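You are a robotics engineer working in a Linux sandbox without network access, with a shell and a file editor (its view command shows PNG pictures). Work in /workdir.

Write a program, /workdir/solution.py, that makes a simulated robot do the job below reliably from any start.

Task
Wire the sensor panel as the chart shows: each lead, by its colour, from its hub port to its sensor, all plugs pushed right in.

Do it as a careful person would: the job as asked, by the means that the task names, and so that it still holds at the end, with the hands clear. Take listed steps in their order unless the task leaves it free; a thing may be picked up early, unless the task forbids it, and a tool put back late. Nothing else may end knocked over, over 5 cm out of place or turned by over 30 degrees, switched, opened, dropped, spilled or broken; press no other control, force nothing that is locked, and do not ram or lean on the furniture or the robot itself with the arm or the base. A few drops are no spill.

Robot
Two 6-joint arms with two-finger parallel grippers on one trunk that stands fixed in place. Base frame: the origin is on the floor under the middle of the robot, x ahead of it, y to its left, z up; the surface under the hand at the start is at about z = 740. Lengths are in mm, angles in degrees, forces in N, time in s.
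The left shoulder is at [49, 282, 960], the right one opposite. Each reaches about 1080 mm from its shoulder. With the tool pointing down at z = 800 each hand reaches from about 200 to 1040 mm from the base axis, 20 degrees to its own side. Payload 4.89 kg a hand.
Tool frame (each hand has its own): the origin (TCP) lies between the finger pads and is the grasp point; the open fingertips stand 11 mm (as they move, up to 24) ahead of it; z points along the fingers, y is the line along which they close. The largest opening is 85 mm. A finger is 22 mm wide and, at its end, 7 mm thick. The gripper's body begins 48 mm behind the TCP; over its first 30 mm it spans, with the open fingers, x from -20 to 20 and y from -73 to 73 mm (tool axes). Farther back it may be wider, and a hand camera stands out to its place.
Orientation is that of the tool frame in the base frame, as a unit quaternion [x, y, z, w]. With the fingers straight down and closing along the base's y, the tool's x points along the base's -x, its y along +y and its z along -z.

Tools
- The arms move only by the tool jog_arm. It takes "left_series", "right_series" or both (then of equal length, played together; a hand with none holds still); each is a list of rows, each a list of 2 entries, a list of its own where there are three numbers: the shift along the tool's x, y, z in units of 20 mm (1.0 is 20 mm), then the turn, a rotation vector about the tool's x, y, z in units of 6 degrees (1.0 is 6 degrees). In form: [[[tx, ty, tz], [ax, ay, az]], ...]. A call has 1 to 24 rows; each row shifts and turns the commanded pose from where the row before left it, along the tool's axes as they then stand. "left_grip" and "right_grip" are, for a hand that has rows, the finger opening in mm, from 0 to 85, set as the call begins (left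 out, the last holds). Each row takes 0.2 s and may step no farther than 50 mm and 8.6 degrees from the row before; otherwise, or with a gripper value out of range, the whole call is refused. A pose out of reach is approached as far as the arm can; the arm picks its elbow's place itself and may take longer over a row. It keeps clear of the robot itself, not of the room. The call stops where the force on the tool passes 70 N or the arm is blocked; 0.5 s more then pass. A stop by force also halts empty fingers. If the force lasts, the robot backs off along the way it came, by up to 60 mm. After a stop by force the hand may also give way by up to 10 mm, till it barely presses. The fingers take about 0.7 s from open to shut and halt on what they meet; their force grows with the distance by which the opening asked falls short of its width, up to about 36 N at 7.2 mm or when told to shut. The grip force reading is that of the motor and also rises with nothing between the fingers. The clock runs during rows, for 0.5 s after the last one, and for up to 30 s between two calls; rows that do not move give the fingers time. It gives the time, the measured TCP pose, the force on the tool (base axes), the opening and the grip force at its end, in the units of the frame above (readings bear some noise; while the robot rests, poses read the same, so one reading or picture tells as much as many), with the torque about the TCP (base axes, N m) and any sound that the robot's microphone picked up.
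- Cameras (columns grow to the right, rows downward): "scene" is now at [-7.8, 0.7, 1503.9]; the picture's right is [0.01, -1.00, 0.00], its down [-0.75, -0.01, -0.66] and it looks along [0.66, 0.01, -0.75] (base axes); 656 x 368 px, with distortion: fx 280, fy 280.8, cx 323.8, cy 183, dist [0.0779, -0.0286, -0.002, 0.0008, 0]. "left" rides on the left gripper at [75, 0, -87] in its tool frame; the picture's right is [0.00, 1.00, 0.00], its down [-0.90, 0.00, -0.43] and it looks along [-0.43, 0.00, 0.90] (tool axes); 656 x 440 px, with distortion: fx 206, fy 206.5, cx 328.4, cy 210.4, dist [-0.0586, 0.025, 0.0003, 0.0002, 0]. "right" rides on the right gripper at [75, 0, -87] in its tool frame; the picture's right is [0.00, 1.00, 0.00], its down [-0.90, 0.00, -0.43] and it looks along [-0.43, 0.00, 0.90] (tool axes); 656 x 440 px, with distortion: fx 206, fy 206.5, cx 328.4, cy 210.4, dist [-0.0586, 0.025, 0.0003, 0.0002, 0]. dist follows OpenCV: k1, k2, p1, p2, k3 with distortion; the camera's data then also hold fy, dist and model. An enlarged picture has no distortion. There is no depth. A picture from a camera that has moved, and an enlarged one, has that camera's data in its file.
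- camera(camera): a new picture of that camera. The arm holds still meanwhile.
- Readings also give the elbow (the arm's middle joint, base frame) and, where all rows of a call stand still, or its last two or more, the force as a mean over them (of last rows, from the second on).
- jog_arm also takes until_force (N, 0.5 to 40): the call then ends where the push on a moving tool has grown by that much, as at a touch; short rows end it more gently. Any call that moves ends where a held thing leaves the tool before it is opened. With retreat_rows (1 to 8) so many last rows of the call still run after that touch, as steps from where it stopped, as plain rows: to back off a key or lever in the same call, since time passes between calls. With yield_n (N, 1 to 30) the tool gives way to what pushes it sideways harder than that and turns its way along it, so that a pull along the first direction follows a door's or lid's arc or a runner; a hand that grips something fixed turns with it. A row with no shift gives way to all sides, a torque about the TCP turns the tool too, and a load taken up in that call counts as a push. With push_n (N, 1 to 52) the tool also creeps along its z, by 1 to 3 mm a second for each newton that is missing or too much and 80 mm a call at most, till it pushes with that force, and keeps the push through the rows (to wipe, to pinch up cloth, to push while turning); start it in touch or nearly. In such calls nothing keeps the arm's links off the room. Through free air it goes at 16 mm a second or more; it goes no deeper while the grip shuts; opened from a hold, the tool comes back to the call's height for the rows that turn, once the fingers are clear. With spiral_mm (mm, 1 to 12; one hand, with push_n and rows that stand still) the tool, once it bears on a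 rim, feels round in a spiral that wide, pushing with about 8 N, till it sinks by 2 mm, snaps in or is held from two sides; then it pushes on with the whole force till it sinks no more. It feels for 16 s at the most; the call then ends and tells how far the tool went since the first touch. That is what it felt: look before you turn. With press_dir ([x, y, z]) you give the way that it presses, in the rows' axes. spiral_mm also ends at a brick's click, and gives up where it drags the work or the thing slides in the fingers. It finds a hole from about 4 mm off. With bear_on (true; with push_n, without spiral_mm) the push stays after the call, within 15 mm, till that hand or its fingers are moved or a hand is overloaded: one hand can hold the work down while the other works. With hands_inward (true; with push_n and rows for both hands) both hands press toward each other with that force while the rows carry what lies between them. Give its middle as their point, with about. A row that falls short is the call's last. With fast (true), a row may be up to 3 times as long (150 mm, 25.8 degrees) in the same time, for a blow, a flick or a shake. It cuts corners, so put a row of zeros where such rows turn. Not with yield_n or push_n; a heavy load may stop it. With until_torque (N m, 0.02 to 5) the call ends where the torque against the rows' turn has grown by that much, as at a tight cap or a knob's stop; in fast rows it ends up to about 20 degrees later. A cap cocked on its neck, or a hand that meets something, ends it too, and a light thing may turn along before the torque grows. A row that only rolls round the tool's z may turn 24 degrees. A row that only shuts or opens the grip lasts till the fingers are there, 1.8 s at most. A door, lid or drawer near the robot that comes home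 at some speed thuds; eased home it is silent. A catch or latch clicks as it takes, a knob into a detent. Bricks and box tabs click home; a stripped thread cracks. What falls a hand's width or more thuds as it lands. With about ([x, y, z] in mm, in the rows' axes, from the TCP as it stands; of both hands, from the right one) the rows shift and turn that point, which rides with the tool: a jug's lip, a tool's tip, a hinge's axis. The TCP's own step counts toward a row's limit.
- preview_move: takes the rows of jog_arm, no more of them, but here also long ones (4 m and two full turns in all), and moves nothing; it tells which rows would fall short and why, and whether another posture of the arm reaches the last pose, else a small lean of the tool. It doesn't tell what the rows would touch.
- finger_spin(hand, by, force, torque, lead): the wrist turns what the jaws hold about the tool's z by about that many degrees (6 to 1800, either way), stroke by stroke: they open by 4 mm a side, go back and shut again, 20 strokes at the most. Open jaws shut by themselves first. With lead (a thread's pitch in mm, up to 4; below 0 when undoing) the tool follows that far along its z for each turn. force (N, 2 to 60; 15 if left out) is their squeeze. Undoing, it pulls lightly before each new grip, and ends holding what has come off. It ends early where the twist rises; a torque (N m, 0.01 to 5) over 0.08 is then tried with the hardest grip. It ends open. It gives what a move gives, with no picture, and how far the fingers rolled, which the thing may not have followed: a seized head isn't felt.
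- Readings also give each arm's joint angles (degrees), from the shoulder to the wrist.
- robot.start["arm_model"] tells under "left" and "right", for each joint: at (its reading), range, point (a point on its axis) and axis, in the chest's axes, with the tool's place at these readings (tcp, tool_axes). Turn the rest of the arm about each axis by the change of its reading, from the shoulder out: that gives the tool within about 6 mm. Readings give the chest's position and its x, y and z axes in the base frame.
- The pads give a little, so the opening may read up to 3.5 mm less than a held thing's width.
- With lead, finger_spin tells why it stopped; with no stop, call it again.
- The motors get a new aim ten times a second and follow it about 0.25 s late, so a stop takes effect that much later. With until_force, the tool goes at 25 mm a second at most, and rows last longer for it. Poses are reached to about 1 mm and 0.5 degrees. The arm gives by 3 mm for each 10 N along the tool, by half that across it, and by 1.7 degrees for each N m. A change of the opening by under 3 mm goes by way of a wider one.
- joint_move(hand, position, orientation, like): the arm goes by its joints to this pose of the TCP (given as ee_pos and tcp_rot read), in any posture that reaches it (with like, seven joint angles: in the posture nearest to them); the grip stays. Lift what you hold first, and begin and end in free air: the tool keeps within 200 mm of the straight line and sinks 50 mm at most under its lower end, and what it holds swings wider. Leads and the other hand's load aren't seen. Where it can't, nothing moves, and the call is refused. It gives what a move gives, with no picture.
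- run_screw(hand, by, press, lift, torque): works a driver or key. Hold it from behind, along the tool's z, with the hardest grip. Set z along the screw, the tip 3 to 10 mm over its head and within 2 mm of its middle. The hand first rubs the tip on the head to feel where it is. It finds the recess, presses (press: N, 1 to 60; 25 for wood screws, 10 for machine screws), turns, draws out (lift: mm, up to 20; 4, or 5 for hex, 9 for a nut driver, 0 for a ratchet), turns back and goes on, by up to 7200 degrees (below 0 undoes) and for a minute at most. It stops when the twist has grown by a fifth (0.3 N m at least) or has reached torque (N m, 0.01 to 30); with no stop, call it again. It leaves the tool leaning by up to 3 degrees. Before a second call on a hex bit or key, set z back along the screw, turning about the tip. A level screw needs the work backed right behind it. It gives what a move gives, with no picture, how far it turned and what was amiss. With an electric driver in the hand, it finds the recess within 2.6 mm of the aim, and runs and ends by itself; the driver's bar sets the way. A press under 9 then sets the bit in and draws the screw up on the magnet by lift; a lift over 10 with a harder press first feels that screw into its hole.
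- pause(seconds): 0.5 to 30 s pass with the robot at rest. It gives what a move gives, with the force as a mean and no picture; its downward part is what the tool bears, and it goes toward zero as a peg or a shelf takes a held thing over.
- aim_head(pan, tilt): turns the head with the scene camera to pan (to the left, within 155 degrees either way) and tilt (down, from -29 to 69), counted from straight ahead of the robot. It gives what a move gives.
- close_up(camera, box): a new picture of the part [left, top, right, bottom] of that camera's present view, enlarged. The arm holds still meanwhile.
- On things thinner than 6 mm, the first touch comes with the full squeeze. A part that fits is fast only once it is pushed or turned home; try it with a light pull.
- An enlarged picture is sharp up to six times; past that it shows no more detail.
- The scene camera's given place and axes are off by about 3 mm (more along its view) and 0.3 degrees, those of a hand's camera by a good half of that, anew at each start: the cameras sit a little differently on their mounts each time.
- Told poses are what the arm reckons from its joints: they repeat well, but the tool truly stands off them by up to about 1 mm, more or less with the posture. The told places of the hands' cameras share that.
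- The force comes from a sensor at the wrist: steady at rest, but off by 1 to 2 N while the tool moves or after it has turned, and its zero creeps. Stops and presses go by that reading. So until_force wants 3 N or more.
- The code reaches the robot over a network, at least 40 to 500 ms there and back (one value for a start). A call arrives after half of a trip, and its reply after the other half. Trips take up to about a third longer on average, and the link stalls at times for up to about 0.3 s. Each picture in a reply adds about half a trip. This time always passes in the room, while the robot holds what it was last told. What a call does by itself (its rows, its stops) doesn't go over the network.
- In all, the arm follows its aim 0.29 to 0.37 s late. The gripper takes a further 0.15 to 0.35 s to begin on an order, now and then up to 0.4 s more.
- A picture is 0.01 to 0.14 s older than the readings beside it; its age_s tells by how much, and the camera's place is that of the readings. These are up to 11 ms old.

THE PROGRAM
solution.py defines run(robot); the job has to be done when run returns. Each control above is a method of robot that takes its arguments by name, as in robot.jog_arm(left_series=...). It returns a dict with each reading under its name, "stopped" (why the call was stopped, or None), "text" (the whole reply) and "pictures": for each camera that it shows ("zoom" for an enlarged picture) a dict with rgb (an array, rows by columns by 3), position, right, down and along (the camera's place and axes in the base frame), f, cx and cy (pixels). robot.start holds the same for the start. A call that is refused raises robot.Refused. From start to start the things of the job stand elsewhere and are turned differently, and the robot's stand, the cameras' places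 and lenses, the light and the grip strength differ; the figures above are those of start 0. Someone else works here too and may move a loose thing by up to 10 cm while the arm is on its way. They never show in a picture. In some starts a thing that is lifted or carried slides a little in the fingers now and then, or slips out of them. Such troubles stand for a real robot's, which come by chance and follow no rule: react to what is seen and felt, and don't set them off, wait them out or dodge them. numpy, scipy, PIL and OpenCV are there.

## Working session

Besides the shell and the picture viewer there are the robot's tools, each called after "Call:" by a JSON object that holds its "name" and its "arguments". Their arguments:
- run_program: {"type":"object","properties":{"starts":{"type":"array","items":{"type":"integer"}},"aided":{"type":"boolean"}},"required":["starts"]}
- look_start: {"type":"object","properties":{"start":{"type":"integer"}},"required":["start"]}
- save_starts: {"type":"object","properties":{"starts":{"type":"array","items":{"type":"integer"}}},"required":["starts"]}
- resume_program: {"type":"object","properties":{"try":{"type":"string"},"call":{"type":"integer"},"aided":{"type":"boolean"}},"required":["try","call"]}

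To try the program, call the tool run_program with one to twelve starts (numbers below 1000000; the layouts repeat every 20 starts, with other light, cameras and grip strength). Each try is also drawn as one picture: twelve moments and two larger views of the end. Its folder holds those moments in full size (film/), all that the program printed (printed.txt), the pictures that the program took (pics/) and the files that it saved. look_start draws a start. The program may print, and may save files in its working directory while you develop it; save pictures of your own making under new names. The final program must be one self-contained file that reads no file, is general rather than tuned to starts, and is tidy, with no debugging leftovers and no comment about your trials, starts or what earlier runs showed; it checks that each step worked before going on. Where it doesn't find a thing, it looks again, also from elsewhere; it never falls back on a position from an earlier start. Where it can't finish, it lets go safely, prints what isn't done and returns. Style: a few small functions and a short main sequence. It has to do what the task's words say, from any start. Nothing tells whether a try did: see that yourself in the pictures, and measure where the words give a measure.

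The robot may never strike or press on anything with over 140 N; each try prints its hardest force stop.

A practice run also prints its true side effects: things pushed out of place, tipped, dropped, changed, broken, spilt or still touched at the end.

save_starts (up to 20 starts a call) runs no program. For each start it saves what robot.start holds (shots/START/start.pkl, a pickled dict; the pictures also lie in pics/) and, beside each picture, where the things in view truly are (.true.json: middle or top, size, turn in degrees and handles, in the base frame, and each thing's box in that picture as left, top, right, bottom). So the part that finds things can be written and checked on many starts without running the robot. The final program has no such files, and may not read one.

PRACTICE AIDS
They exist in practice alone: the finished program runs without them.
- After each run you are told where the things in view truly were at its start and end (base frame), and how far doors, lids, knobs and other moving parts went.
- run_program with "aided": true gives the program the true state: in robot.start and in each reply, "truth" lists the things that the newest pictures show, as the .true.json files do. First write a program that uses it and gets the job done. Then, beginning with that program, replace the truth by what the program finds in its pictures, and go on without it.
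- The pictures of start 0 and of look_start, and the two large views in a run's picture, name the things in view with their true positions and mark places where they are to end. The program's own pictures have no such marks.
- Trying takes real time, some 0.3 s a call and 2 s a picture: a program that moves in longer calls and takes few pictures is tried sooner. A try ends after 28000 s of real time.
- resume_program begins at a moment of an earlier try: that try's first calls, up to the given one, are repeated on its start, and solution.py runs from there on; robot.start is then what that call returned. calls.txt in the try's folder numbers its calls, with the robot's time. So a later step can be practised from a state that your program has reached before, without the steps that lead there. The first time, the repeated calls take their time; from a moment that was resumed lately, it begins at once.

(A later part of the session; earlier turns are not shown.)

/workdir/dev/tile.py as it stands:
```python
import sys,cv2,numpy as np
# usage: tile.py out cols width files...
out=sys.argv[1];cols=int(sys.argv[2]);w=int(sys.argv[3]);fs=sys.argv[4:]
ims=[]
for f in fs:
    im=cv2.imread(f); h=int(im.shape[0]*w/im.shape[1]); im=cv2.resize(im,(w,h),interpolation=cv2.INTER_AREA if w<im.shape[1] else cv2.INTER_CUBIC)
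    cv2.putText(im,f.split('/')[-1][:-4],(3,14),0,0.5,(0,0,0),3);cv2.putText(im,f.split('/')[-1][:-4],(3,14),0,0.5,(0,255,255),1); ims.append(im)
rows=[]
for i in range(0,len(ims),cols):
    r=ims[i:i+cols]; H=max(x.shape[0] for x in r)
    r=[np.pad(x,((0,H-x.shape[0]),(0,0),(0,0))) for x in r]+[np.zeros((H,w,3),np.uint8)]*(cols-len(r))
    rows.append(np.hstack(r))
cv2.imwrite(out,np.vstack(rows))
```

View /workdir/dev/t.png

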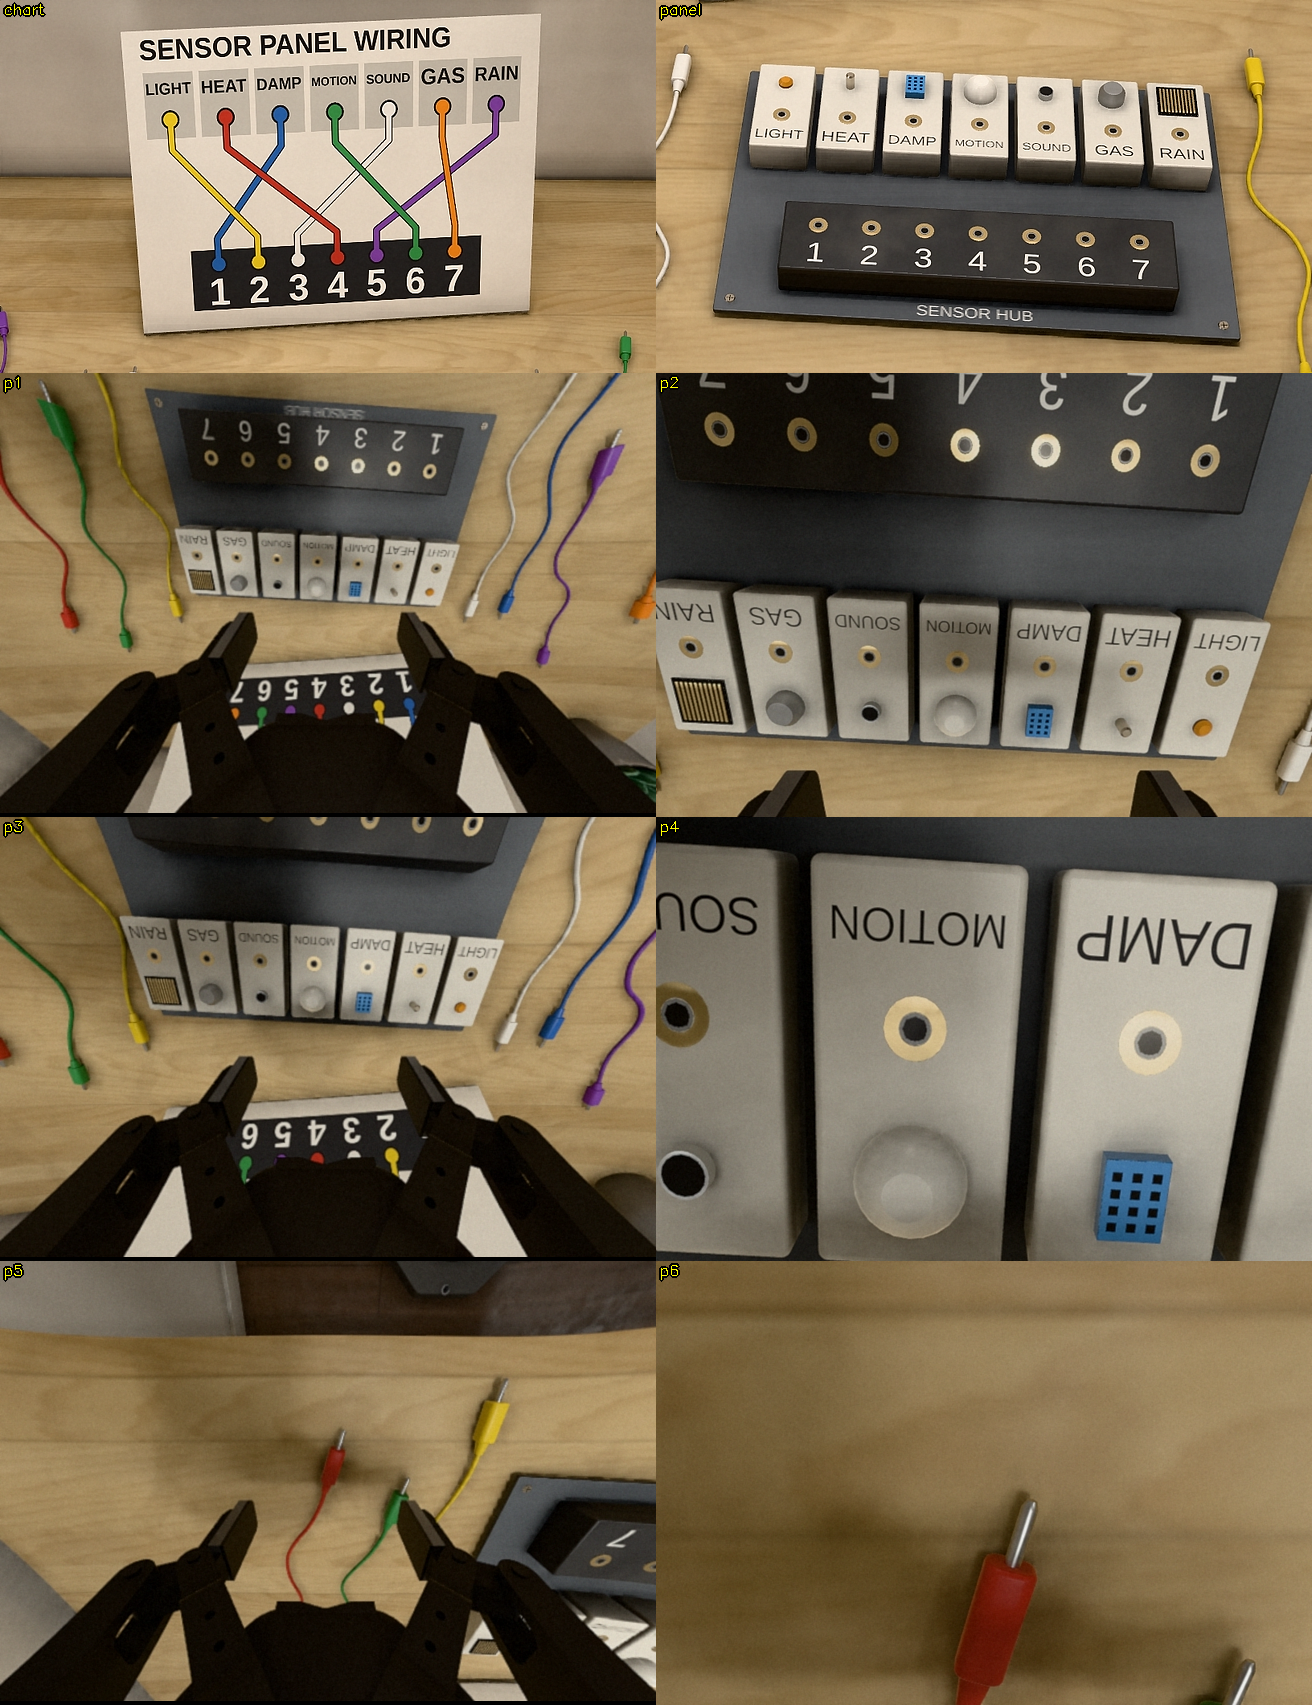

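View /workdir/runs/003_start0/film.png

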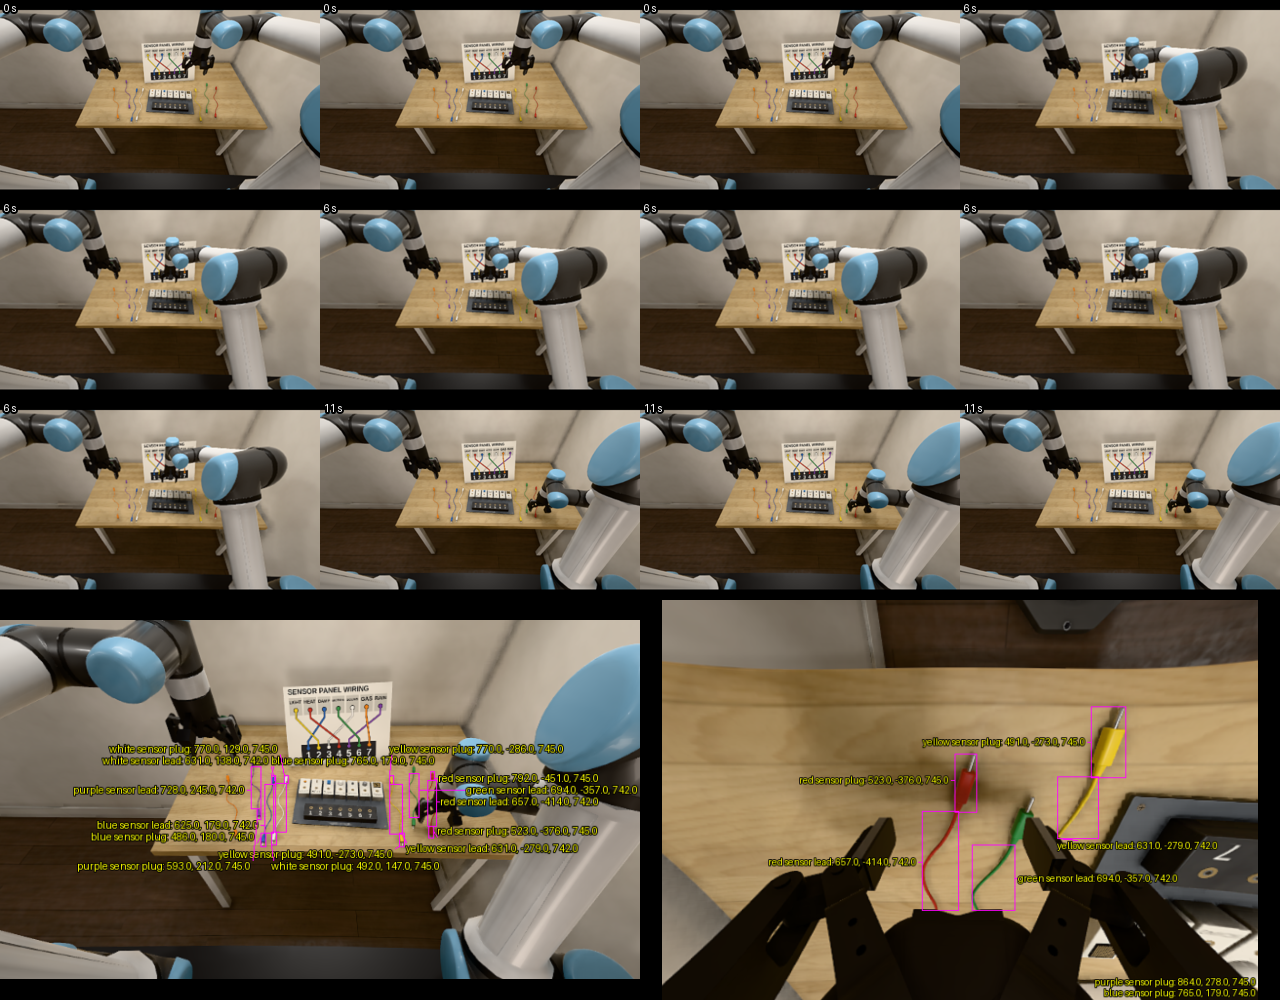

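```bash
cd /workdir; cat > dev/geo.py <<'E'
import numpy as np,cv2,pickle
def proj(p,P):
    d=np.asarray(P,float)-p['position']
    x=d@p['right'];y=d@p['down'];z=d@p['along']
    x=x/z;y=y/z
    k1,k2,p1,p2,k3=p.get('dist',np.zeros(5))
    r=x*x+y*y
    s=1+k1*r+k2*r*r+k3*r**3
    xd=x*s+2*p1*x*y+p2*(r+2*x*x); yd=y*s+p1*(r+2*y*y)+2*p2*x*y
    return np.stack([p['f']*xd+p['cx'],p.get('fy',p['f'])*yd+p['cy']],-1)
def ray(p,uv):
    K=np.array([[p['f'],0,p['cx']],[0,p.get('fy',p['f']),p['cy']],[0,0,1]])
    n=cv2.undistortPoints(np.array(uv,float).reshape(-1,1,2),K,np.array(p.get('dist',np.zeros(5)),float)).reshape(-1,2)
    d=n[:,:1]*p['right']+n[:,1:]*p['down']+p['along']
    return d/np.linalg.norm(d,axis=1,keepdims=True)
def onz(p,uv,z):
    d=ray(p,uv); return p['position']+d*((z-p['position'][2])/d[:,2:])
def tri(obs):
    A=0;b=0
    for p,uv in obs:
        d=ray(p,uv)[0]; M=np.eye(3)-np.outer(d,d); A=A+M; b=b+M@p['position']
    X=np.linalg.solve(A,b)
    return X,[np.round(proj(p,X)-uv,1) for p,uv in obs]
def L(f): return pickle.load(open(f,'rb'))
def ortho(p,x0,x1,y0,y1,z,s):
    X,Y=np.meshgrid(np.arange(x1,x0,-1/s),np.arange(y1,y0,-1/s),indexing='ij')
    uv=proj(p,np.stack([X,Y,np.full_like(X,z)],-1)).astype(np.float32)
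    return cv2.remap(p['rgb'],uv[...,0],uv[...,1],cv2.INTER_CUBIC)
E
python3 - <<'E'
import sys; sys.path.insert(0,'dev')
from geo import *
np.set_printoptions(precision=1,suppress=True)
d='runs/003_start0/'
pa,p2,p4,p6,ch=[L(d+n+'.pkl') for n in('panel','p2','p4','p6','chart')]
hubA=[(818,225),(871,228),(924,230),(978,233),(1031,236),(1085,239),(1139,242)]
hubB=[(1205,461),(1125,456),(1046,451),(965,445),(884,440),(802,435),(719,429)]
senA=[(781,114),(847,117),(913,121),(980,124),(1046,127),(1113,131),(1180,134)]
senB=[(1217,676),(1131,671),(1044,666),(957,661),(869,657),(780,652),(690,647)]
for A,B in((hubA,hubB),(senA,senB)):
  for a,b in zip(A,B):
    print(*tri([(pa,np.array(a)-(656,0)),(p2,np.array(b)-(656,373))]))
print(onz(pa,np.array([(713,312),(1240,340),(751,71),(1211,94)])-(656,0),745))
print(onz(pa,np.array([(786,201),(779,268),(1172,222),(1179,290)])-(656,0),765))
o=ortho(p6,480,570,-410,-340,745.5,10)
cv2.imwrite('dev/t.png',o[...,::-1])
print(onz(ch,[(145,334),(529,313)],740))
E
```

```text
[600.7  25.  765.3] [array([-1.5, -1. ]), array([-2.3, -1. ])]
[599.   -9.1 764.3] [array([-1. , -0.5]), array([-1.5, -0.5])]
[597.2 -43.1 764.6] [array([-0.6, -0.2]), array([-0.8, -0.2])]
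[595.  -77.7 764.6] [array([-0.1, -0.1]), array([-0.1, -0. ])]
[ 593.1 -111.8  764.4] [array([ 0.7, -0.2]), array([ 1.2, -0. ])]
[ 591.2 -146.2  764.5] [array([ 1.2, -0.5]), array([ 2.1, -0.3])]
[ 588.9 -180.3  765.2] [array([ 1.7, -1. ]), array([ 3. , -0.7])]
[699.5  52.5 765.2] [array([-1.6, -2. ]), array([-2.4, -2.2])]
[697.6   7.5 764. ] [array([-1.5, -1.3]), array([-2. , -1.4])]
[696.5 -37.9 761. ] [array([-1.1, -0.5]), array([-1.4, -0.6])]
[694.2 -83.9 760.5] [array([-0.5, -0.1]), array([-0.6, -0. ])]
[ 691.7 -129.6  760.9] [array([ 0.9, -0.4]), array([ 1.2, -0.3])]
[ 688.1 -175.1  762.1] [array([ 1.6, -1.2]), array([ 2.4, -1.2])]
[ 684.2 -219.6  764.5] [array([ 1.8, -2. ]), array([ 3.1, -2.1])]
[[ 545.7   88.8  745. ]
 [ 527.6 -236.9  745. ]
 [ 759.5   76.   745. ]
 [ 739.6 -251.2  745. ]]
[[ 620.1   45.3  765. ]
 [ 565.3   47.7  765. ]
 [ 604.9 -202.2  765. ]
 [ 550.6 -199.2  765. ]]
[[ 840.8  118.9  740. ]
 [ 878.6 -295.5  740. ]]
```

View /workdir/dev/t.png

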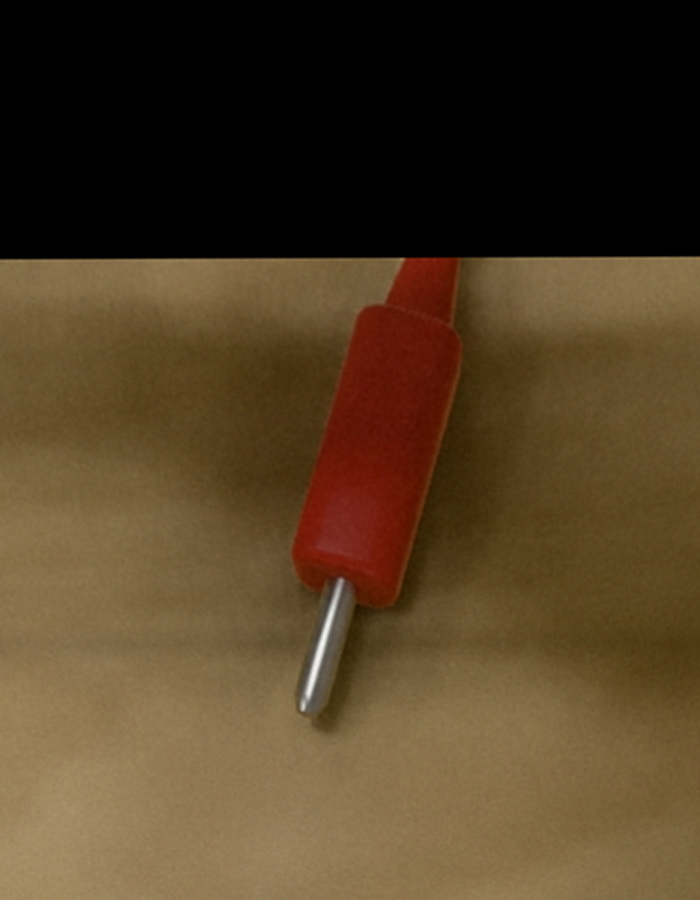

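```bash
cd /workdir; cat > dev/lib1.py <<'E'
import numpy as np, cv2, pickle
from scipy.spatial.transform import Rotation as Rot
np.set_printoptions(precision=2,suppress=True,linewidth=200)
DOWN = Rot.from_quat([0,1,0,0]).as_matrix()
def rz(a): return Rot.from_euler('z',a,degrees=True).as_matrix()
def ry(a): return Rot.from_euler('y',a,degrees=True).as_matrix()
def rx(a): return Rot.from_euler('x',a,degrees=True).as_matrix()
def att(az,lean):
    """camera side points to azimuth az; tool body leans toward the camera side by lean"""
    return rz(az-180)@DOWN@ry(-lean)
def V(*a): return np.array(a,float)
class Rig:
    def __init__(s,robot):
        s.r=robot; s.last=robot.start; s.n=0
        s.cmd={h:s.pose(h) for h in('left','right')}
    def pose(s,h):
        return np.array(s.last[h+'_ee_pos'],float), Rot.from_quat(s.last[h+'_tcp_rot']).as_matrix()
    def rows(s,p0,R0,p1,R1,step=45,turn=8):
        rv=Rot.from_matrix(R0.T@R1).as_rotvec(degrees=True)
        n=int(max(1,np.ceil(np.linalg.norm(p1-p0)/step),np.ceil(np.linalg.norm(rv)/turn)))
        out=[];R=R0
        for i in range(n):
            out.append([(R.T@(p1-p0)/n/20).tolist(),(rv/n/6).tolist()])
            R=R@Rot.from_rotvec(rv/n,degrees=True).as_matrix()
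        return out
    def show(s,h,tag=''):
        p,R=s.cmd[h];p1,R1=s.pose(h)
        print(h,tag,np.round(p,1),'err',np.round(p1-p,1),np.round(Rot.from_matrix(R1@R.T).as_rotvec(degrees=True),2),'F',s.last[h+'_contact_force'],'w',s.last[h+'_gripper_width'],'j',np.round(s.last[h+'_joint angles']).astype(int),s.last['stopped'],'t',s.last['clock'])
        extra=[l for l in s.last['text'].split('\n') if not l.startswith(('left_','right_','clock','chest','head','left joints','right joints'))]
        if extra: print('   ',extra)
    def go(s,h,p=None,R=None,grip=None,step=45,still=0,**kw):
        p0,R0=s.cmd[h]
        if R is None: R=R0
        if p is None: p=p0
        p=np.array(p,float)
        rows=s.rows(p0,R0,p,R,step)+[[[0,0,0],[0,0,0]]]*still
        for i in range(0,len(rows),24):
            a={h+'_series':rows[i:i+24]}
            if grip is not None: a[h+'_grip']=grip
            s.last=s.r.jog_arm(**a,**kw)
        s.cmd[h]=(p,R)
        s.show(h,'go')
        return s.last
    def sync(s,h): s.cmd[h]=s.pose(h)
    def pause(s,t,h):
        s.last=s.r.pause(seconds=t); s.show(h,'pause')
    def save(s,name,pic):
        pickle.dump(pic,open(name+'.pkl','wb'))
        cv2.imwrite(name+'.png',pic['rgb'][...,::-1])
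        return pic
    def cam(s,c,name):
        return s.save(name,s.r.camera(camera=c)['pictures'][c])
    def zoom(s,c,box,name):
        return s.save(name,s.r.close_up(camera=c,box=[int(b) for b in box])['pictures']['zoom'])
E
python3 - <<'E'
import sys; sys.path.insert(0,'/workdir/dev')
from lib1 import *
print(att(180,0)); print(att(180,30)); print(att(90,30))
E
cat dev/lib1.py > solution.py; cat >> solution.py <<'E'
def run(robot):
    g=Rig(robot)
    h='right'
    az=180-16
    u=V(np.cos(np.radians(az)),np.sin(np.radians(az)),0)
    c=V(523,-376,745.5)-u*2   # body middle (approx)
    R=att(az,0)
    g.go(h,c+V(0,0,80),R,grip=35); g.pause(1,h)
    g.go(h,c+V(0,0,21),R,step=20); g.pause(1,h)
    g.cam(h,'a0')
    g.go(h,grip=0,still=3); g.cam(h,'a1')
    g.go(h,c+V(60,-15,130),step=20); g.cam(h,'a2')
    g.go(h,c+V(130,-30,380),step=30)
    g.zoom('scene',[380,40,560,220],'a3')
    g.go(h,[600,-100,1130],att(150,0),step=30)
    g.go('left',[600,150,930],att(90,70),step=40)
    g.cam('left','a4');g.cam('scene','a5')
    g.pause(2,h)
    g.cam('left','a6')
    g.go(h,[600,-100,1130],att(180,-60),step=30)
    g.cam('left','a7')
    g.pause(1,h)
    g.cam('left','a8')
    g.zoom('scene',[250,40,450,240],'a9')
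E
```

```text
[[-1.  0.  0.]
 [ 0.  1.  0.]
 [ 0.  0. -1.]]
[[-0.87  0.    0.5 ]
 [ 0.    1.    0.  ]
 [-0.5   0.   -0.87]]
[[-0.    1.    0.  ]
 [ 0.87  0.   -0.5 ]
 [-0.5   0.   -0.87]]
```

Call:
{"name": "run_program", "arguments": {"starts": [0]}}

```text
start 0: the program ran to its end; ended at 28 s after 22 calls; force stops 0; side effects: sw red lead a is still touched; picture: runs/004_start0/film.png
truly, at the start (base frame, mm): blue sensor lead middle [625.0, 179.0, 742.0]; blue sensor plug middle [486.0, 180.0, 745.0], turned 90.0 degrees; blue sensor plug middle [765.0, 179.0, 745.0], turned -90.0 degrees; yellow sensor lead middle [631.0, -279.0, 742.0]; yellow sensor plug middle [491.0, -273.0, 745.0], turned 87.0 degrees; yellow sensor plug middle [770.0, -286.0, 745.0], turned -93.0 degrees; white sensor lead middle [631.0, 138.0, 742.0]; white sensor plug middle [492.0, 147.0, 745.0], turned 86.0 degrees; white sensor plug middle [770.0, 129.0, 745.0], turned -94.0 degrees; red sensor lead middle [657.0, -414.0, 742.0]; red sensor plug middle [523.0, -376.0, 745.0], turned 74.0 degrees; red sensor plug middle [792.0, -451.0, 745.0], turned -106.0 degrees; purple sensor lead middle [728.0, 245.0, 742.0]; purple sensor plug middle [593.0, 212.0, 745.0], turned 104.0 degrees; purple sensor plug middle [864.0, 278.0, 745.0], turned -76.0 degrees; green sensor lead middle [694.0, -357.0, 742.0]
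truly, at the end (base frame, mm): blue sensor lead middle [625.0, 179.0, 742.0]; blue sensor plug middle [486.0, 180.0, 745.0], turned 90.0 degrees; blue sensor plug middle [765.0, 179.0, 745.0], turned -90.0 degrees; yellow sensor lead middle [631.0, -279.0, 742.0]; yellow sensor plug middle [491.0, -273.0, 745.0], turned 87.0 degrees; yellow sensor plug middle [770.0, -286.0, 745.0], turned -93.0 degrees; white sensor lead middle [631.0, 138.0, 742.0]; white sensor plug middle [492.0, 147.0, 745.0], turned 86.0 degrees; white sensor plug middle [770.0, 129.0, 745.0], turned -94.0 degrees; red sensor lead middle [606.0, -106.0, 983.0]; red sensor plug middle [581.0, -100.0, 1118.0], turned 86.0 degrees; red sensor plug middle [610.0, -108.0, 841.0], turned -98.0 degrees; purple sensor lead middle [728.0, 245.0, 742.0]; purple sensor plug middle [593.0, 212.0, 745.0], turned 104.0 degrees; green sensor lead middle [694.0, -357.0, 742.0]; green sensor plug middle [558.0, -326.0, 745.0], turned 77.0 degrees
right go [ 524.9 -376.6  825.5] err [-0.2 -0.   0.4] [ 0.08 -0.24  0.26] F [-0.1, -1.3, 0.3] w 34.9 j [-11  14   0 128 141  90   4] None t 2.1
right pause [ 524.9 -376.6  825.5] err [-0.2  0.2  0.3] [-0.03 -0.23  0.26] F [-0.3, -0.7, 0.3] w 34.9 j [-11  14   0 128 141  90   4] None t 3.7
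right go [ 524.9 -376.6  766.5] err [0.2 0.1 0.4] [-0.03 -0.23  0.26] F [-0.5, -0.5, 0.7] w 34.9 j [-11  22   0 130 152  90   4] None t 5.1
right pause [ 524.9 -376.6  766.5] err [-0.   0.1  0.3] [-0.03 -0.23  0.26] F [-0.3, -0.6, 0.2] w 34.9 j [-11  22   0 130 152  90   4] None t 6.7
right go [ 524.9 -376.6  766.5] err [-0.   0.1  0.3] [-0.03 -0.23 -0.33] F [-1.0, -1.0, 0.4] w 11.2 j [-11  22   0 130 152  90   5] None t 8.9
right go [ 584.9 -391.6  875.5] err [-0.2 -0.   0.6] [-0.03 -0.23 -0.33] F [-1.3, -0.5, -0.4] w 10.9 j [-12  15   0 116 130  90   5] None t 11.2
right go [ 654.9 -406.6 1125.5] err [-0.9  0.1  1.3] [-0.03 -0.23 -0.33] F [-0.9, 0.0, -0.2] w 10.9 j [-12  12   0  80  91  90   5] None t 13.9
right go [ 600. -100. 1130.] err [-0.6 -0.3  0.1] [ 0.22 -0.06  0.2 ] F [-0.5, -1.1, -0.2] w 10.9 j [18 16  0 73 90 90 48] None t 17.0
left go [600. 150. 930.] err [0.  0.5 0.1] [-0.19 -0.02  0.11] F [4.7, 0.2, 6.3] w 85.1 j [ -10   24    0  114  113   22 -117] None t 20.5
right pause [ 600. -100. 1130.] err [-0.4 -0.6  0.1] [ 0.08 -0.14  0.2 ] F [-0.5, -0.7, -0.4] w 10.9 j [18 16  0 73 90 90 48] None t 23.4
right go [ 600. -100. 1130.] err [-1.  -0.7 -0.2] [-2.47 -9.53 -4.27] F [-0.5, -1.6, 1.3] w 10.9 j [13 60  0  1 12 78 13] None t 25.9
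    ['right hand out of reach, approached as far as the arm can: row 8 (row 8: joint 3 at its end (1 is at the shoulder); short by 1.0 mm and 3.0 degrees)']
right pause [ 600. -100. 1130.] err [-1.1 -0.6 -0.4] [-2.47 -9.53 -4.27] F [-0.3, -1.3, 0.4] w 10.9 j [13 60  0  1 12 78 13] None t 27.6
```

```bash
cd /workdir/runs/004_start0; python3 ../../dev/tile.py ../../dev/t.png 3 520 a1.png a2.png a3.png a4.png a5.png a6.png a7.png a8.png a9.png
```

```text
(no output)
```

View /workdir/dev/t.png

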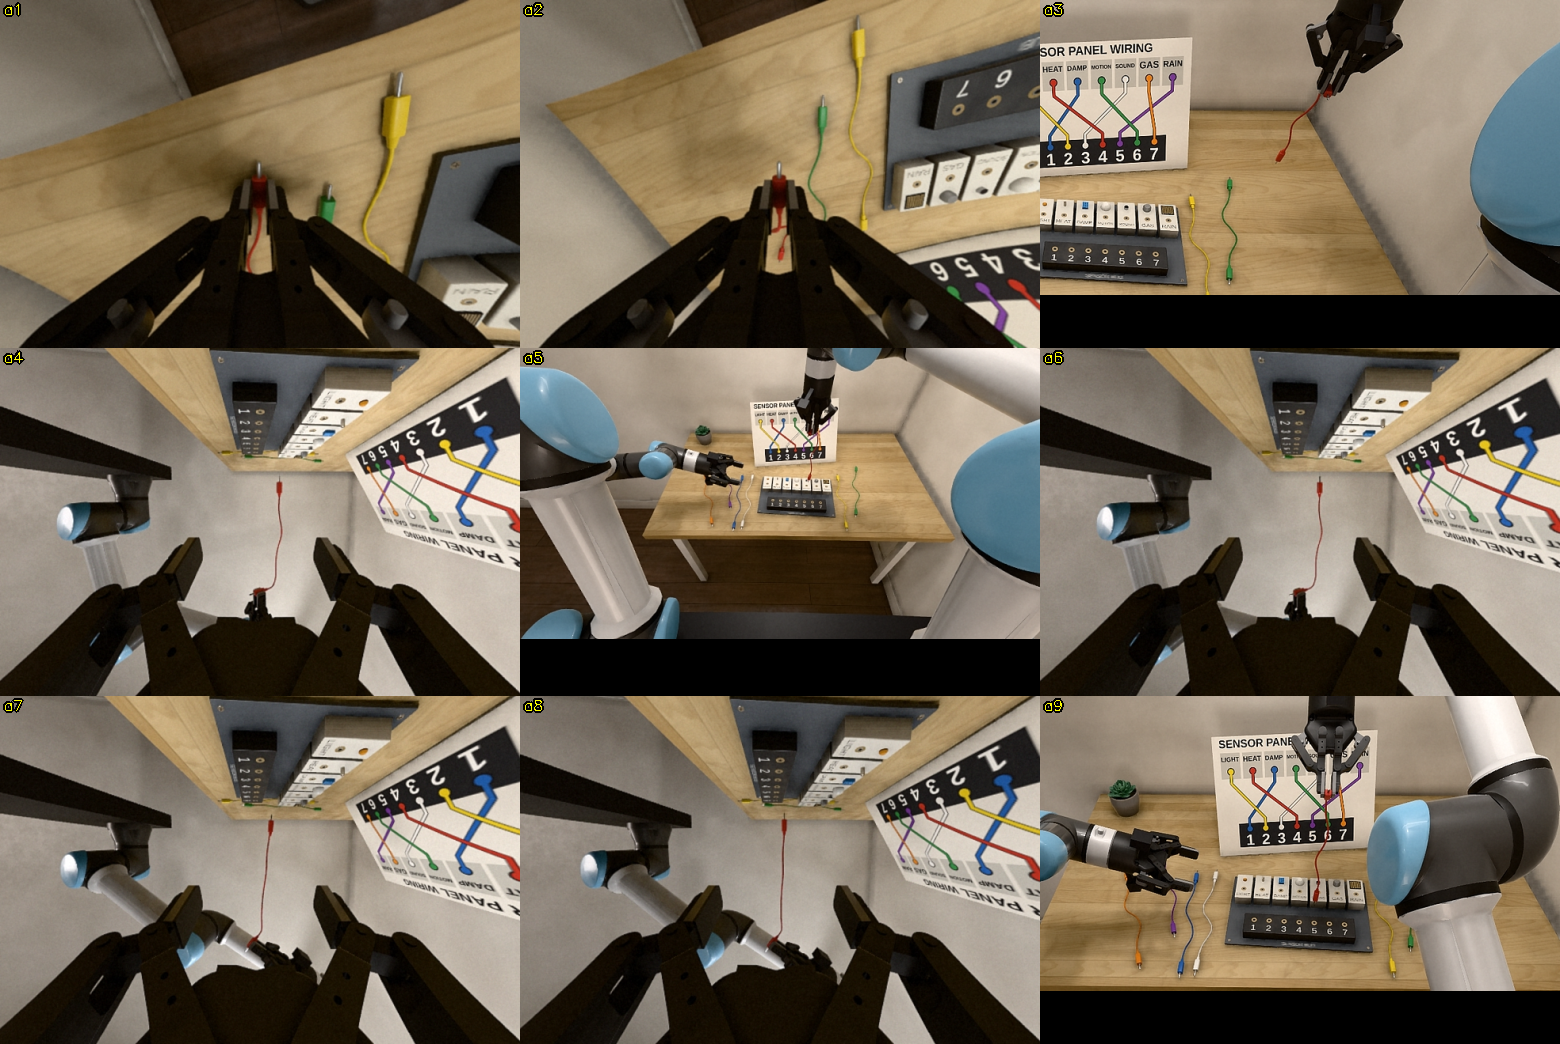

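```bash
cd /workdir; cat >> dev/lib1.py <<'E'
def proj(p,P):
    d=np.asarray(P,float)-p['position']
    x=d@p['right'];y=d@p['down'];z=d@p['along']
    x=x/z;y=y/z
    k1,k2,p1,p2,k3=p.get('dist',np.zeros(5))
    r=x*x+y*y
    s=1+k1*r+k2*r*r+k3*r**3
    xd=x*s+2*p1*x*y+p2*(r+2*x*x); yd=y*s+p1*(r+2*y*y)+2*p2*x*y
    return np.stack([p['f']*xd+p['cx'],p.get('fy',p['f'])*yd+p['cy']],-1)
def view(g,c):
    p0=g.r.start['pictures'][c]
    if c=='scene': return p0
    t0=np.array(g.r.start[c+'_ee_pos']);R0=Rot.from_quat(g.r.start[c+'_tcp_rot']).as_matrix()
    t,R=g.pose(c);M=R@R0.T
    p=dict(p0);p['position']=t+M@(p0['position']-t0)
    for k in('right','down','along'): p[k]=M@p0[k]
    return p
def zoomat(g,c,pts,name,pad=5):
    v=view(g,c);uv=proj(v,np.array(pts,float));H,W=v['rgb'].shape[:2]
    lo=np.maximum(uv.min(0)-pad,0);hi=np.minimum(uv.max(0)+pad,[W,H])
    pic=g.r.close_up(camera=c,box=[int(lo[0]),int(lo[1]),int(hi[0]),int(hi[1])])['pictures']['zoom']
    if c!='scene': pic['tool']=g.pose(c)
    return g.save(name,pic)
def cube(c,r): return [np.array(c)+r*np.array([i,j,k]) for i in(-1,1) for j in(-1,1) for k in(-1,1)]
E
cat dev/lib1.py > solution.py; cat >> solution.py <<'E'
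def run(robot):
    g=Rig(robot)
    P=[[590,35,768],[580,-190,768],[710,62,768],[695,-230,768]]
    for h,s in(('right',-1),('left',1)):
        for i,(p,az,lean) in enumerate([([680,-80,900],180,0),([640,-80+s*110,900],180-s*50,0),([640,-80-s*70,920],180+s*50,0),([650,-80,900],180,-20),([650,-80,850],180,25)]):
            g.go(h,p,att(az,lean),still=3)
            zoomat(g,h,P,f'{h}{i}')
        g.go(h,[560,s*400,1050],DOWN)
    h='right'
    az=180-16
    u=V(np.cos(np.radians(az)),np.sin(np.radians(az)),0)
    c=V(523,-376,745.5)-u*2   # body middle (approx)
    R=att(az,-45)
    # lower pad corner 1 mm over the table, 5 mm behind body middle
    corner=c-u*4; corner[2]=741.5
    p=corner-R@V(-11,0,24)
    g.go(h,p-R[:,2]*60,R,grip=30)
    g.cam(h,'a0')
    g.go(h,p,step=20,still=2)
    g.go(h,grip=0,still=3); g.cam(h,'a1')
    g.go(h,p+V(20,0,60),step=20);zoomat(g,h,cube(g.pose(h)[0]+R[:,2]*20,20),'a2')
    g.go(h,V(720,-430,1030),att(az,-10),step=30)
    g.go(h,V(720,-430,1100),step=10)
    g.go(h,[600,-200,1130],att(180+45,20),step=30)
    g.go('left',[600,0,900],att(110,30),step=40)
    for i in range(12):
        pic=zoomat(g,'left',cube([600,-200,850],60),f's{i}')
        rgb=pic['rgb'].astype(int)
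        print(robot.pause(seconds=0.5)['clock'])
    g.cam('scene','a5')
E
```

```text
(no output)
```

Call:
{"name": "run_program", "arguments": {"starts": [0], "aided": true}}

```text
start 0: the program ran to its end; ended at 70 s after 58 calls; force stops 0; side effects: sw red lead a is still touched; picture: runs/005_start0/film.png
truly, at the start (base frame, mm): blue sensor lead middle [625.0, 179.0, 742.0]; blue sensor plug middle [486.0, 180.0, 745.0], turned 90.0 degrees; blue sensor plug middle [765.0, 179.0, 745.0], turned -90.0 degrees; yellow sensor lead middle [631.0, -279.0, 742.0]; yellow sensor plug middle [491.0, -273.0, 745.0], turned 87.0 degrees; yellow sensor plug middle [770.0, -286.0, 745.0], turned -93.0 degrees; white sensor lead middle [631.0, 138.0, 742.0]; white sensor plug middle [492.0, 147.0, 745.0], turned 86.0 degrees; white sensor plug middle [770.0, 129.0, 745.0], turned -94.0 degrees; red sensor lead middle [657.0, -414.0, 742.0]; red sensor plug middle [523.0, -376.0, 745.0], turned 74.0 degrees; red sensor plug middle [792.0, -451.0, 745.0], turned -106.0 degrees; purple sensor lead middle [728.0, 245.0, 742.0]; purple sensor plug middle [593.0, 212.0, 745.0], turned 104.0 degrees; purple sensor plug middle [864.0, 278.0, 745.0], turned -76.0 degrees; green sensor lead middle [694.0, -357.0, 742.0]
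truly, at the end (base frame, mm): blue sensor lead middle [625.0, 179.0, 742.0]; blue sensor plug middle [486.0, 180.0, 745.0], turned 90.0 degrees; blue sensor plug middle [765.0, 179.0, 745.0], turned -90.0 degrees; yellow sensor lead middle [631.0, -279.0, 742.0]; yellow sensor plug middle [491.0, -273.0, 745.0], turned 87.0 degrees; yellow sensor plug middle [770.0, -286.0, 745.0], turned -93.0 degrees; white sensor lead middle [631.0, 138.0, 742.0]; white sensor plug middle [492.0, 147.0, 745.0], turned 86.0 degrees; white sensor plug middle [770.0, 129.0, 745.0], turned -94.0 degrees; red sensor lead middle [642.0, -166.0, 1042.0]; red sensor plug middle [609.0, -191.0, 1107.0], turned 135.0 degrees; red sensor plug middle [649.0, -163.0, 901.0], turned -60.0 degrees; purple sensor lead middle [728.0, 245.0, 742.0]; purple sensor plug middle [593.0, 212.0, 745.0], turned 104.0 degrees; purple sensor plug middle [864.0, 278.0, 745.0], turned -76.0 degrees; green sensor lead middle [694.0, -357.0, 742.0]
 [-0.1   0.05 -0.05] F [-0.6, -1.3, -0.8] w 85.1 j [ 24  34   0  79 113  90  74] None t 9.5
right go [650. -80. 900.] err [-0.3  0.2 -0.6] [ 0.23 -0.08 -0.04] F [-0.4, -0.7, 0.4] w 85.1 j [16 40  0 68 89 84 16] None t 12.4
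right go [650. -80. 850.] err [0.2 0.1 0.1] [ 0.02  0.04 -0.11] F [-0.8, -0.2, 0.7] w 85.1 j [ 22  32   0 106 161  99  20] None t 15.1
right go [ 560. -400. 1050.] err [ 0.1 -0.5 -0.3] [ 0.11 -0.34  0.  ] F [-0.6, -0.1, -0.5] w 85.1 j [-13   0   0 104 104  90 -13] None t 17.8
left go [680. -80. 900.] err [-0.2  0.4  0. ] [0. 0. 0.] F [-0.6, 0.0, 0.1] w 85.1 j [ 29  46   0  60 106  90  29] None t 21.1
left go [640.  30. 900.] err [-0.3  0.  -0.4] [-0.15 -0.31  0.05] F [0.5, 0.8, 1.9] w 85.1 j [ 23  33   0  83 117  90 -27] None t 24.0
left go [ 640. -150.  920.] err [-0.1  0.  -0.7] [0.1  0.05 0.05] F [-1.0, -0.7, -2.5] w 85.1 j [ 35  49   0  53 102  90  85] None t 28.1
left go [650. -80. 900.] err [-0.1  0.2 -1. ] [0.02 0.04 0.11] F [-1.2, 1.5, -0.2] w 85.1 j [27 54  0 44 80 81 26] None t 31.0
left go [650. -80. 850.] err [ 0.3  0.7 -0.6] [ 0.02  0.04 -0.11] F [0.9, -2.0, 0.6] w 85.1 j [ 35  42   0  86 149 104  32] None t 33.7
left go [ 560.  400. 1050.] err [-0.3  0.1 -0.6] [ 0.   -0.23 -0.23] F [-0.2, -0.5, -0.3] w 85.1 j [-13   0   0 104 104  90 -14] None t 37.2
right go [ 578.4 -391.9  808.7] err [-0.2 -0.3  0.3] [-0.23 -0.12  0.17] F [-0.7, -1.7, 0.6] w 30.1 j [-13  41   0  84  81  88   2] None t 39.1
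right go [ 537.6 -380.2  766.2] err [-0.1 -0.2  0.5] [-0.12 -0.09  0.11] F [-0.6, -1.0, 1.0] w 30.1 j [-13  41   0  94  90  88   2] None t 41.2
right go [ 537.6 -380.2  766.2] err [-0.  -0.3  0.5] [-0.12 -0.09  0.11] F [-0.7, -1.1, 1.1] w 10.9 j [-13  41   0  94  90  88   2] None t 43.4
right go [ 557.6 -380.2  826.2] err [-0.  -0.3  0.2] [-0.12 -0.09  0.11] F [-1.0, -1.3, -1.0] w 10.9 j [-12  38   0  88  81  88   3] None t 45.3
right go [ 720. -430. 1030.] err [ 0.1 -0.3  0.7] [-0.13 -0.02  0.09] F [-0.3, -0.9, -0.3] w 10.9 j [-13  28   0  69  87  90   3] None t 48.0
right go [ 720. -430. 1100.] err [-0.2 -0.3  0.1] [-0.22  0.11  0.1 ] F [-0.4, -0.9, 0.2] w 10.9 j [-13  28   0  59  77  90   3] None t 50.2
right go [ 600. -200. 1130.] err [ 0.1  0.1 -0.2] [-0.3  -0.31 -0.07] F [-1.4, 0.5, -0.1] w 10.9 j [  3   1   0  97 113  77 -40] None t 52.8
left go [600.   0. 900.] err [ 0.4 -0.3 -0.4] [ 0.24 -0.14  0.11] F [2.7, 0.6, 4.6] w 85.1 j [ 18  26   0 106 152  67 -48] None t 55.7
56.9
58.1
59.3
60.5
61.7
62.9
64.1
65.3
66.5
67.7
68.8
70.0
```

```bash
cd /workdir/runs/005_start0; python3 ../../dev/tile.py ../../dev/t.png 4 400 right[0-4].png a0.png a1.png a2.png s0.png s1.png s2.png s3.png s6.png s9.png s10.png s11.png
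```

```text
(no output)
```

View /workdir/dev/t.png

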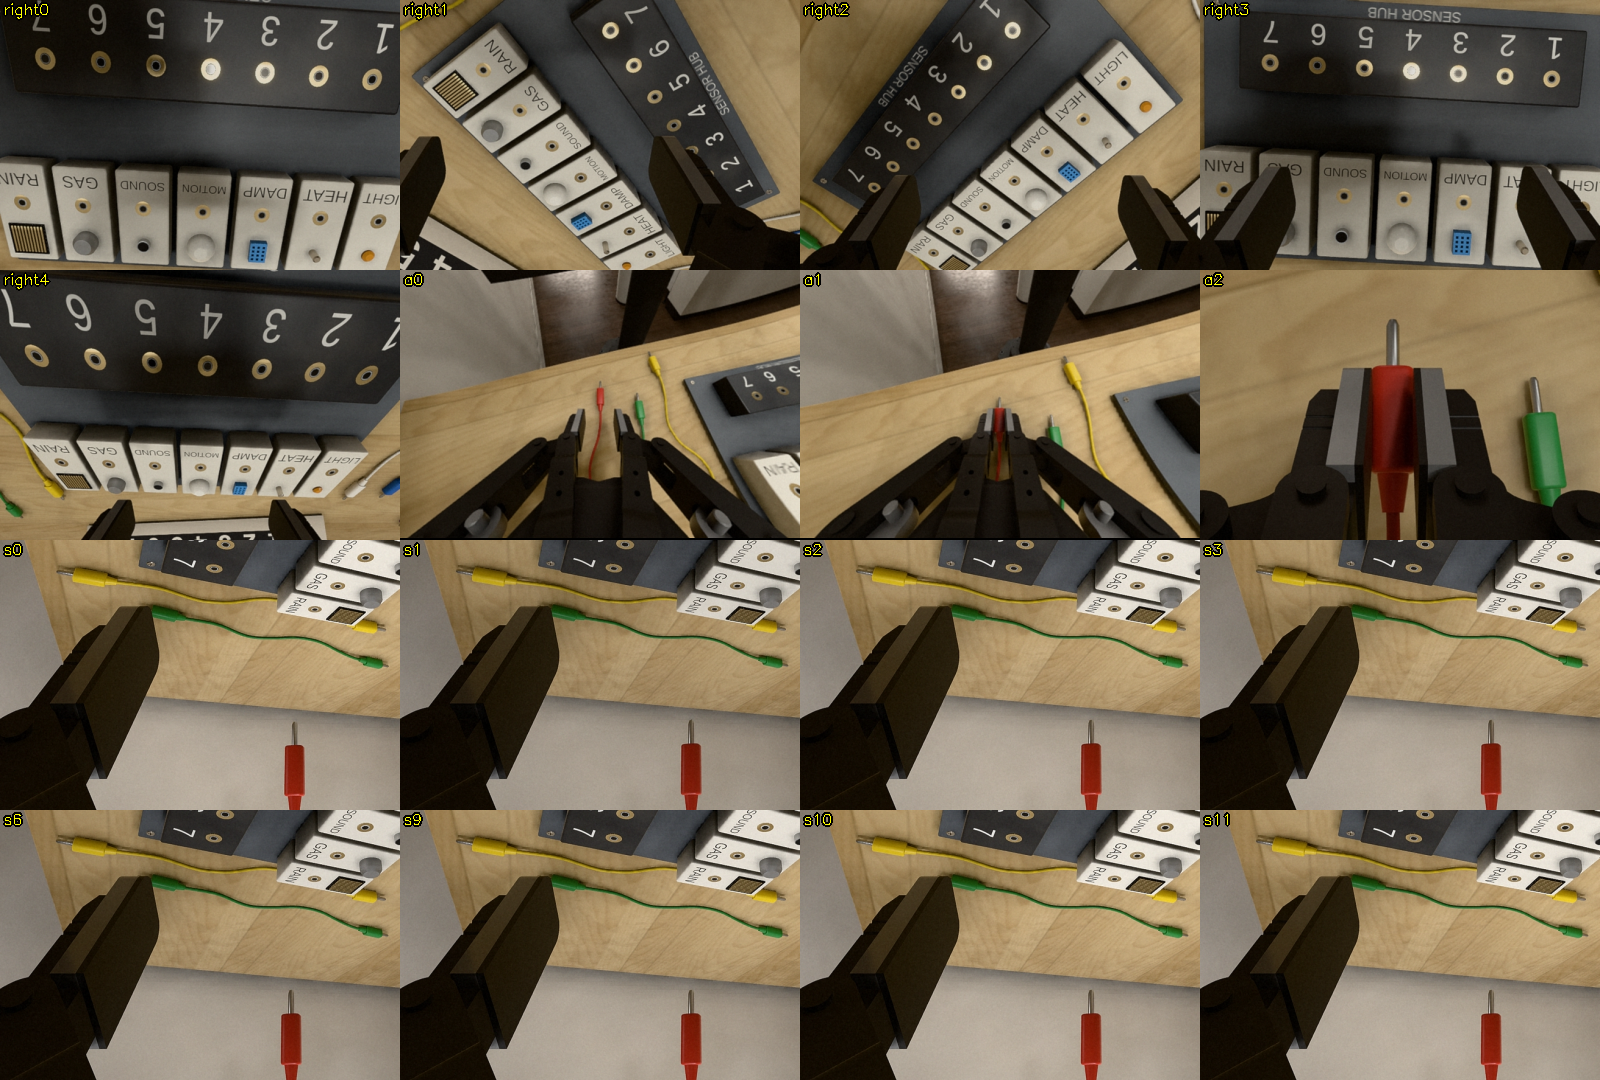

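```bash
cd /workdir; cat > dev/cal.py <<'E'
import sys; sys.path.insert(0,'/workdir/dev')
from geo import *
from scipy.optimize import least_squares
from scipy.spatial.transform import Rotation as Rot
from scipy import ndimage as ndi
np.set_printoptions(precision=2,suppress=True,linewidth=200)
d='runs/005_start0/'
J0=np.array([[600.7-i*2,25-i*34.2,765] for i in range(7)]+[[700-i*2.6,52.5-i*45.3,763] for i in range(7)])
S=8
def patch(p,c,r=12):
    a=np.arange(-r*S,r*S+1)/S
    X,Y=np.meshgrid(c[0]+a,c[1]+a,indexing='ij')
    uv=proj(p,np.stack([X,Y,np.full_like(X,c[2])],-1)).astype(np.float32)
    return cv2.remap(p['rgb'],uv[...,0],uv[...,1],cv2.INTER_CUBIC)
def ringk(r,w=0.3):
    a=np.arange(-7*S,7*S+1)/S;X,Y=np.meshgrid(a,a,indexing='ij');R=np.hypot(X,Y)
    k=(R-r)*np.exp(-(R-r)**2/2/w**2)/np.maximum(R,0.5)
    k[k>0]/=k[k>0].sum();k[k<0]/=-k[k<0].sum();return k.astype(np.float32)
def find(p,c,hub):
    o=patch(p,c).astype(np.float32)
    g=np.log(o[...,2]+10) if not hub else np.log(o[...,0]+10)
    s=cv2.matchTemplate(g,ringk(5.2),cv2.TM_CCORR)*(-1 if hub else 1)+cv2.matchTemplate(np.log(o[...,0]+10),ringk(2.0),cv2.TM_CCORR)
    i,j=np.unravel_index(s.argmax(),s.shape)
    return c+np.array([i/S-5,j/S-5,0]),s.max()
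obs=[];tiles=[]
for h in('right','left'):
  for v in range(5):
    p=L(d+f'{h}{v}.pkl');row=[]
    for k,c in enumerate(J0):
        q,s=find(p,c+[0,0,3],k<7)
        uv=proj(p,q)
        ok=s>0.8 and 15<uv[0]<640 and 15<uv[1]<425
        if ok: obs.append((h,v,p,k,uv))
        t=patch(p,q,7).copy();cv2.putText(t,'%.1f'%s,(0,12),0,0.45,(0,255,0) if ok else (255,0,0),1);row.append(t)
    tiles.append(np.hstack(row))
cv2.imwrite('dev/t.png',np.vstack(tiles)[...,::-1])
def fix(p,x):
    t,R=p['tool'];q=dict(p);q['position']=p['position']+R@x[:3];M=Rot.from_rotvec(R@x[3:6],degrees=True).as_matrix()
    for k in('right','down','along'):q[k]=M@p[k]
    return q
for h in('right','left'):
    O=[o for o in obs if o[0]==h]
    def res(x):
        J=x[6:].reshape(14,3)
        return np.concatenate([proj(fix(p,x),J[k])-uv for _,v,p,k,uv in O]+[x[:3]/2*0.4,x[3:6]/0.2*0.4])
    r=least_squares(res,np.r_[np.zeros(6),J0.ravel()],loss='soft_l1',f_scale=0.5)
    J=r.x[6:].reshape(14,3)
    print(h,r.x[:6],np.sqrt(np.mean(r.fun**2)));print(J.T)
    print(np.linalg.norm(J[6]-J[0])/6,np.linalg.norm(J[13]-J[7])/6,np.linalg.norm(J[7:].mean(0)-J[:7].mean(0)))
    for v in range(5): print(v,np.mean([r.fun[2*i:2*i+2] for i,o in enumerate(O) if o[1]==v],0),np.std([r.fun[2*i:2*i+2] for i,o in enumerate(O) if o[1]==v],0))
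E
python3 dev/cal.py
```

```text
right [-0.01  0.56 -1.45 -0.03 -0.07  0.11] 0.3073326373923598
[[ 601.99  605.74  597.89  596.34  593.94  592.    589.93  700.23  697.55  694.86  692.17  689.45  686.82  684.11]
 [  25.41   -1.41  -42.97  -77.1  -111.12 -145.26 -179.46   52.62    7.47  -37.64  -82.73 -127.75 -172.73 -217.74]
 [ 770.21  757.05  770.55  771.27  770.64  770.43  770.39  770.57  770.65  770.71  770.76  770.87  770.87  770.88]]
34.20295149331711 45.14043433813396 95.59402763834156
0 [ 0.31 -0.08] [0.59 0.06]
1 [-0.04 -0.05] [0.09 0.25]
2 [-0.07  0.06] [0.09 0.34]
3 [0.03 0.12] [0.14 0.12]
4 [-0.1  -0.01] [0.17 0.41]
left [-0.55  1.39 -1.31 -0.06  0.04 -0.08] 0.34113009777091474
[[ 602.01  600.14  598.33  596.71  594.48  592.49  590.51  699.99  697.42  694.8   692.28  689.67  687.13  684.58]
 [  25.74   -8.1   -42.    -75.77 -110.   -144.04 -177.82   53.36    8.33  -36.63  -81.55 -126.44 -171.31 -216.26]
 [ 770.86  770.72  770.71  771.4   770.85  770.93  771.14  770.68  770.78  770.85  770.94  771.05  771.15  771.12]]
33.980048962739495 45.01063161095848 96.04202868998784
0 [-0.1  -0.07] [0.58 0.18]
1 [-0.09 -0.04] [0.14 0.2 ]
2 [ 0.04 -0.04] [0.07 0.29]
3 [-0.06  0.2 ] [0.66 0.16]
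4 [-0.07 -0.02] [0.25 0.4 ]
```

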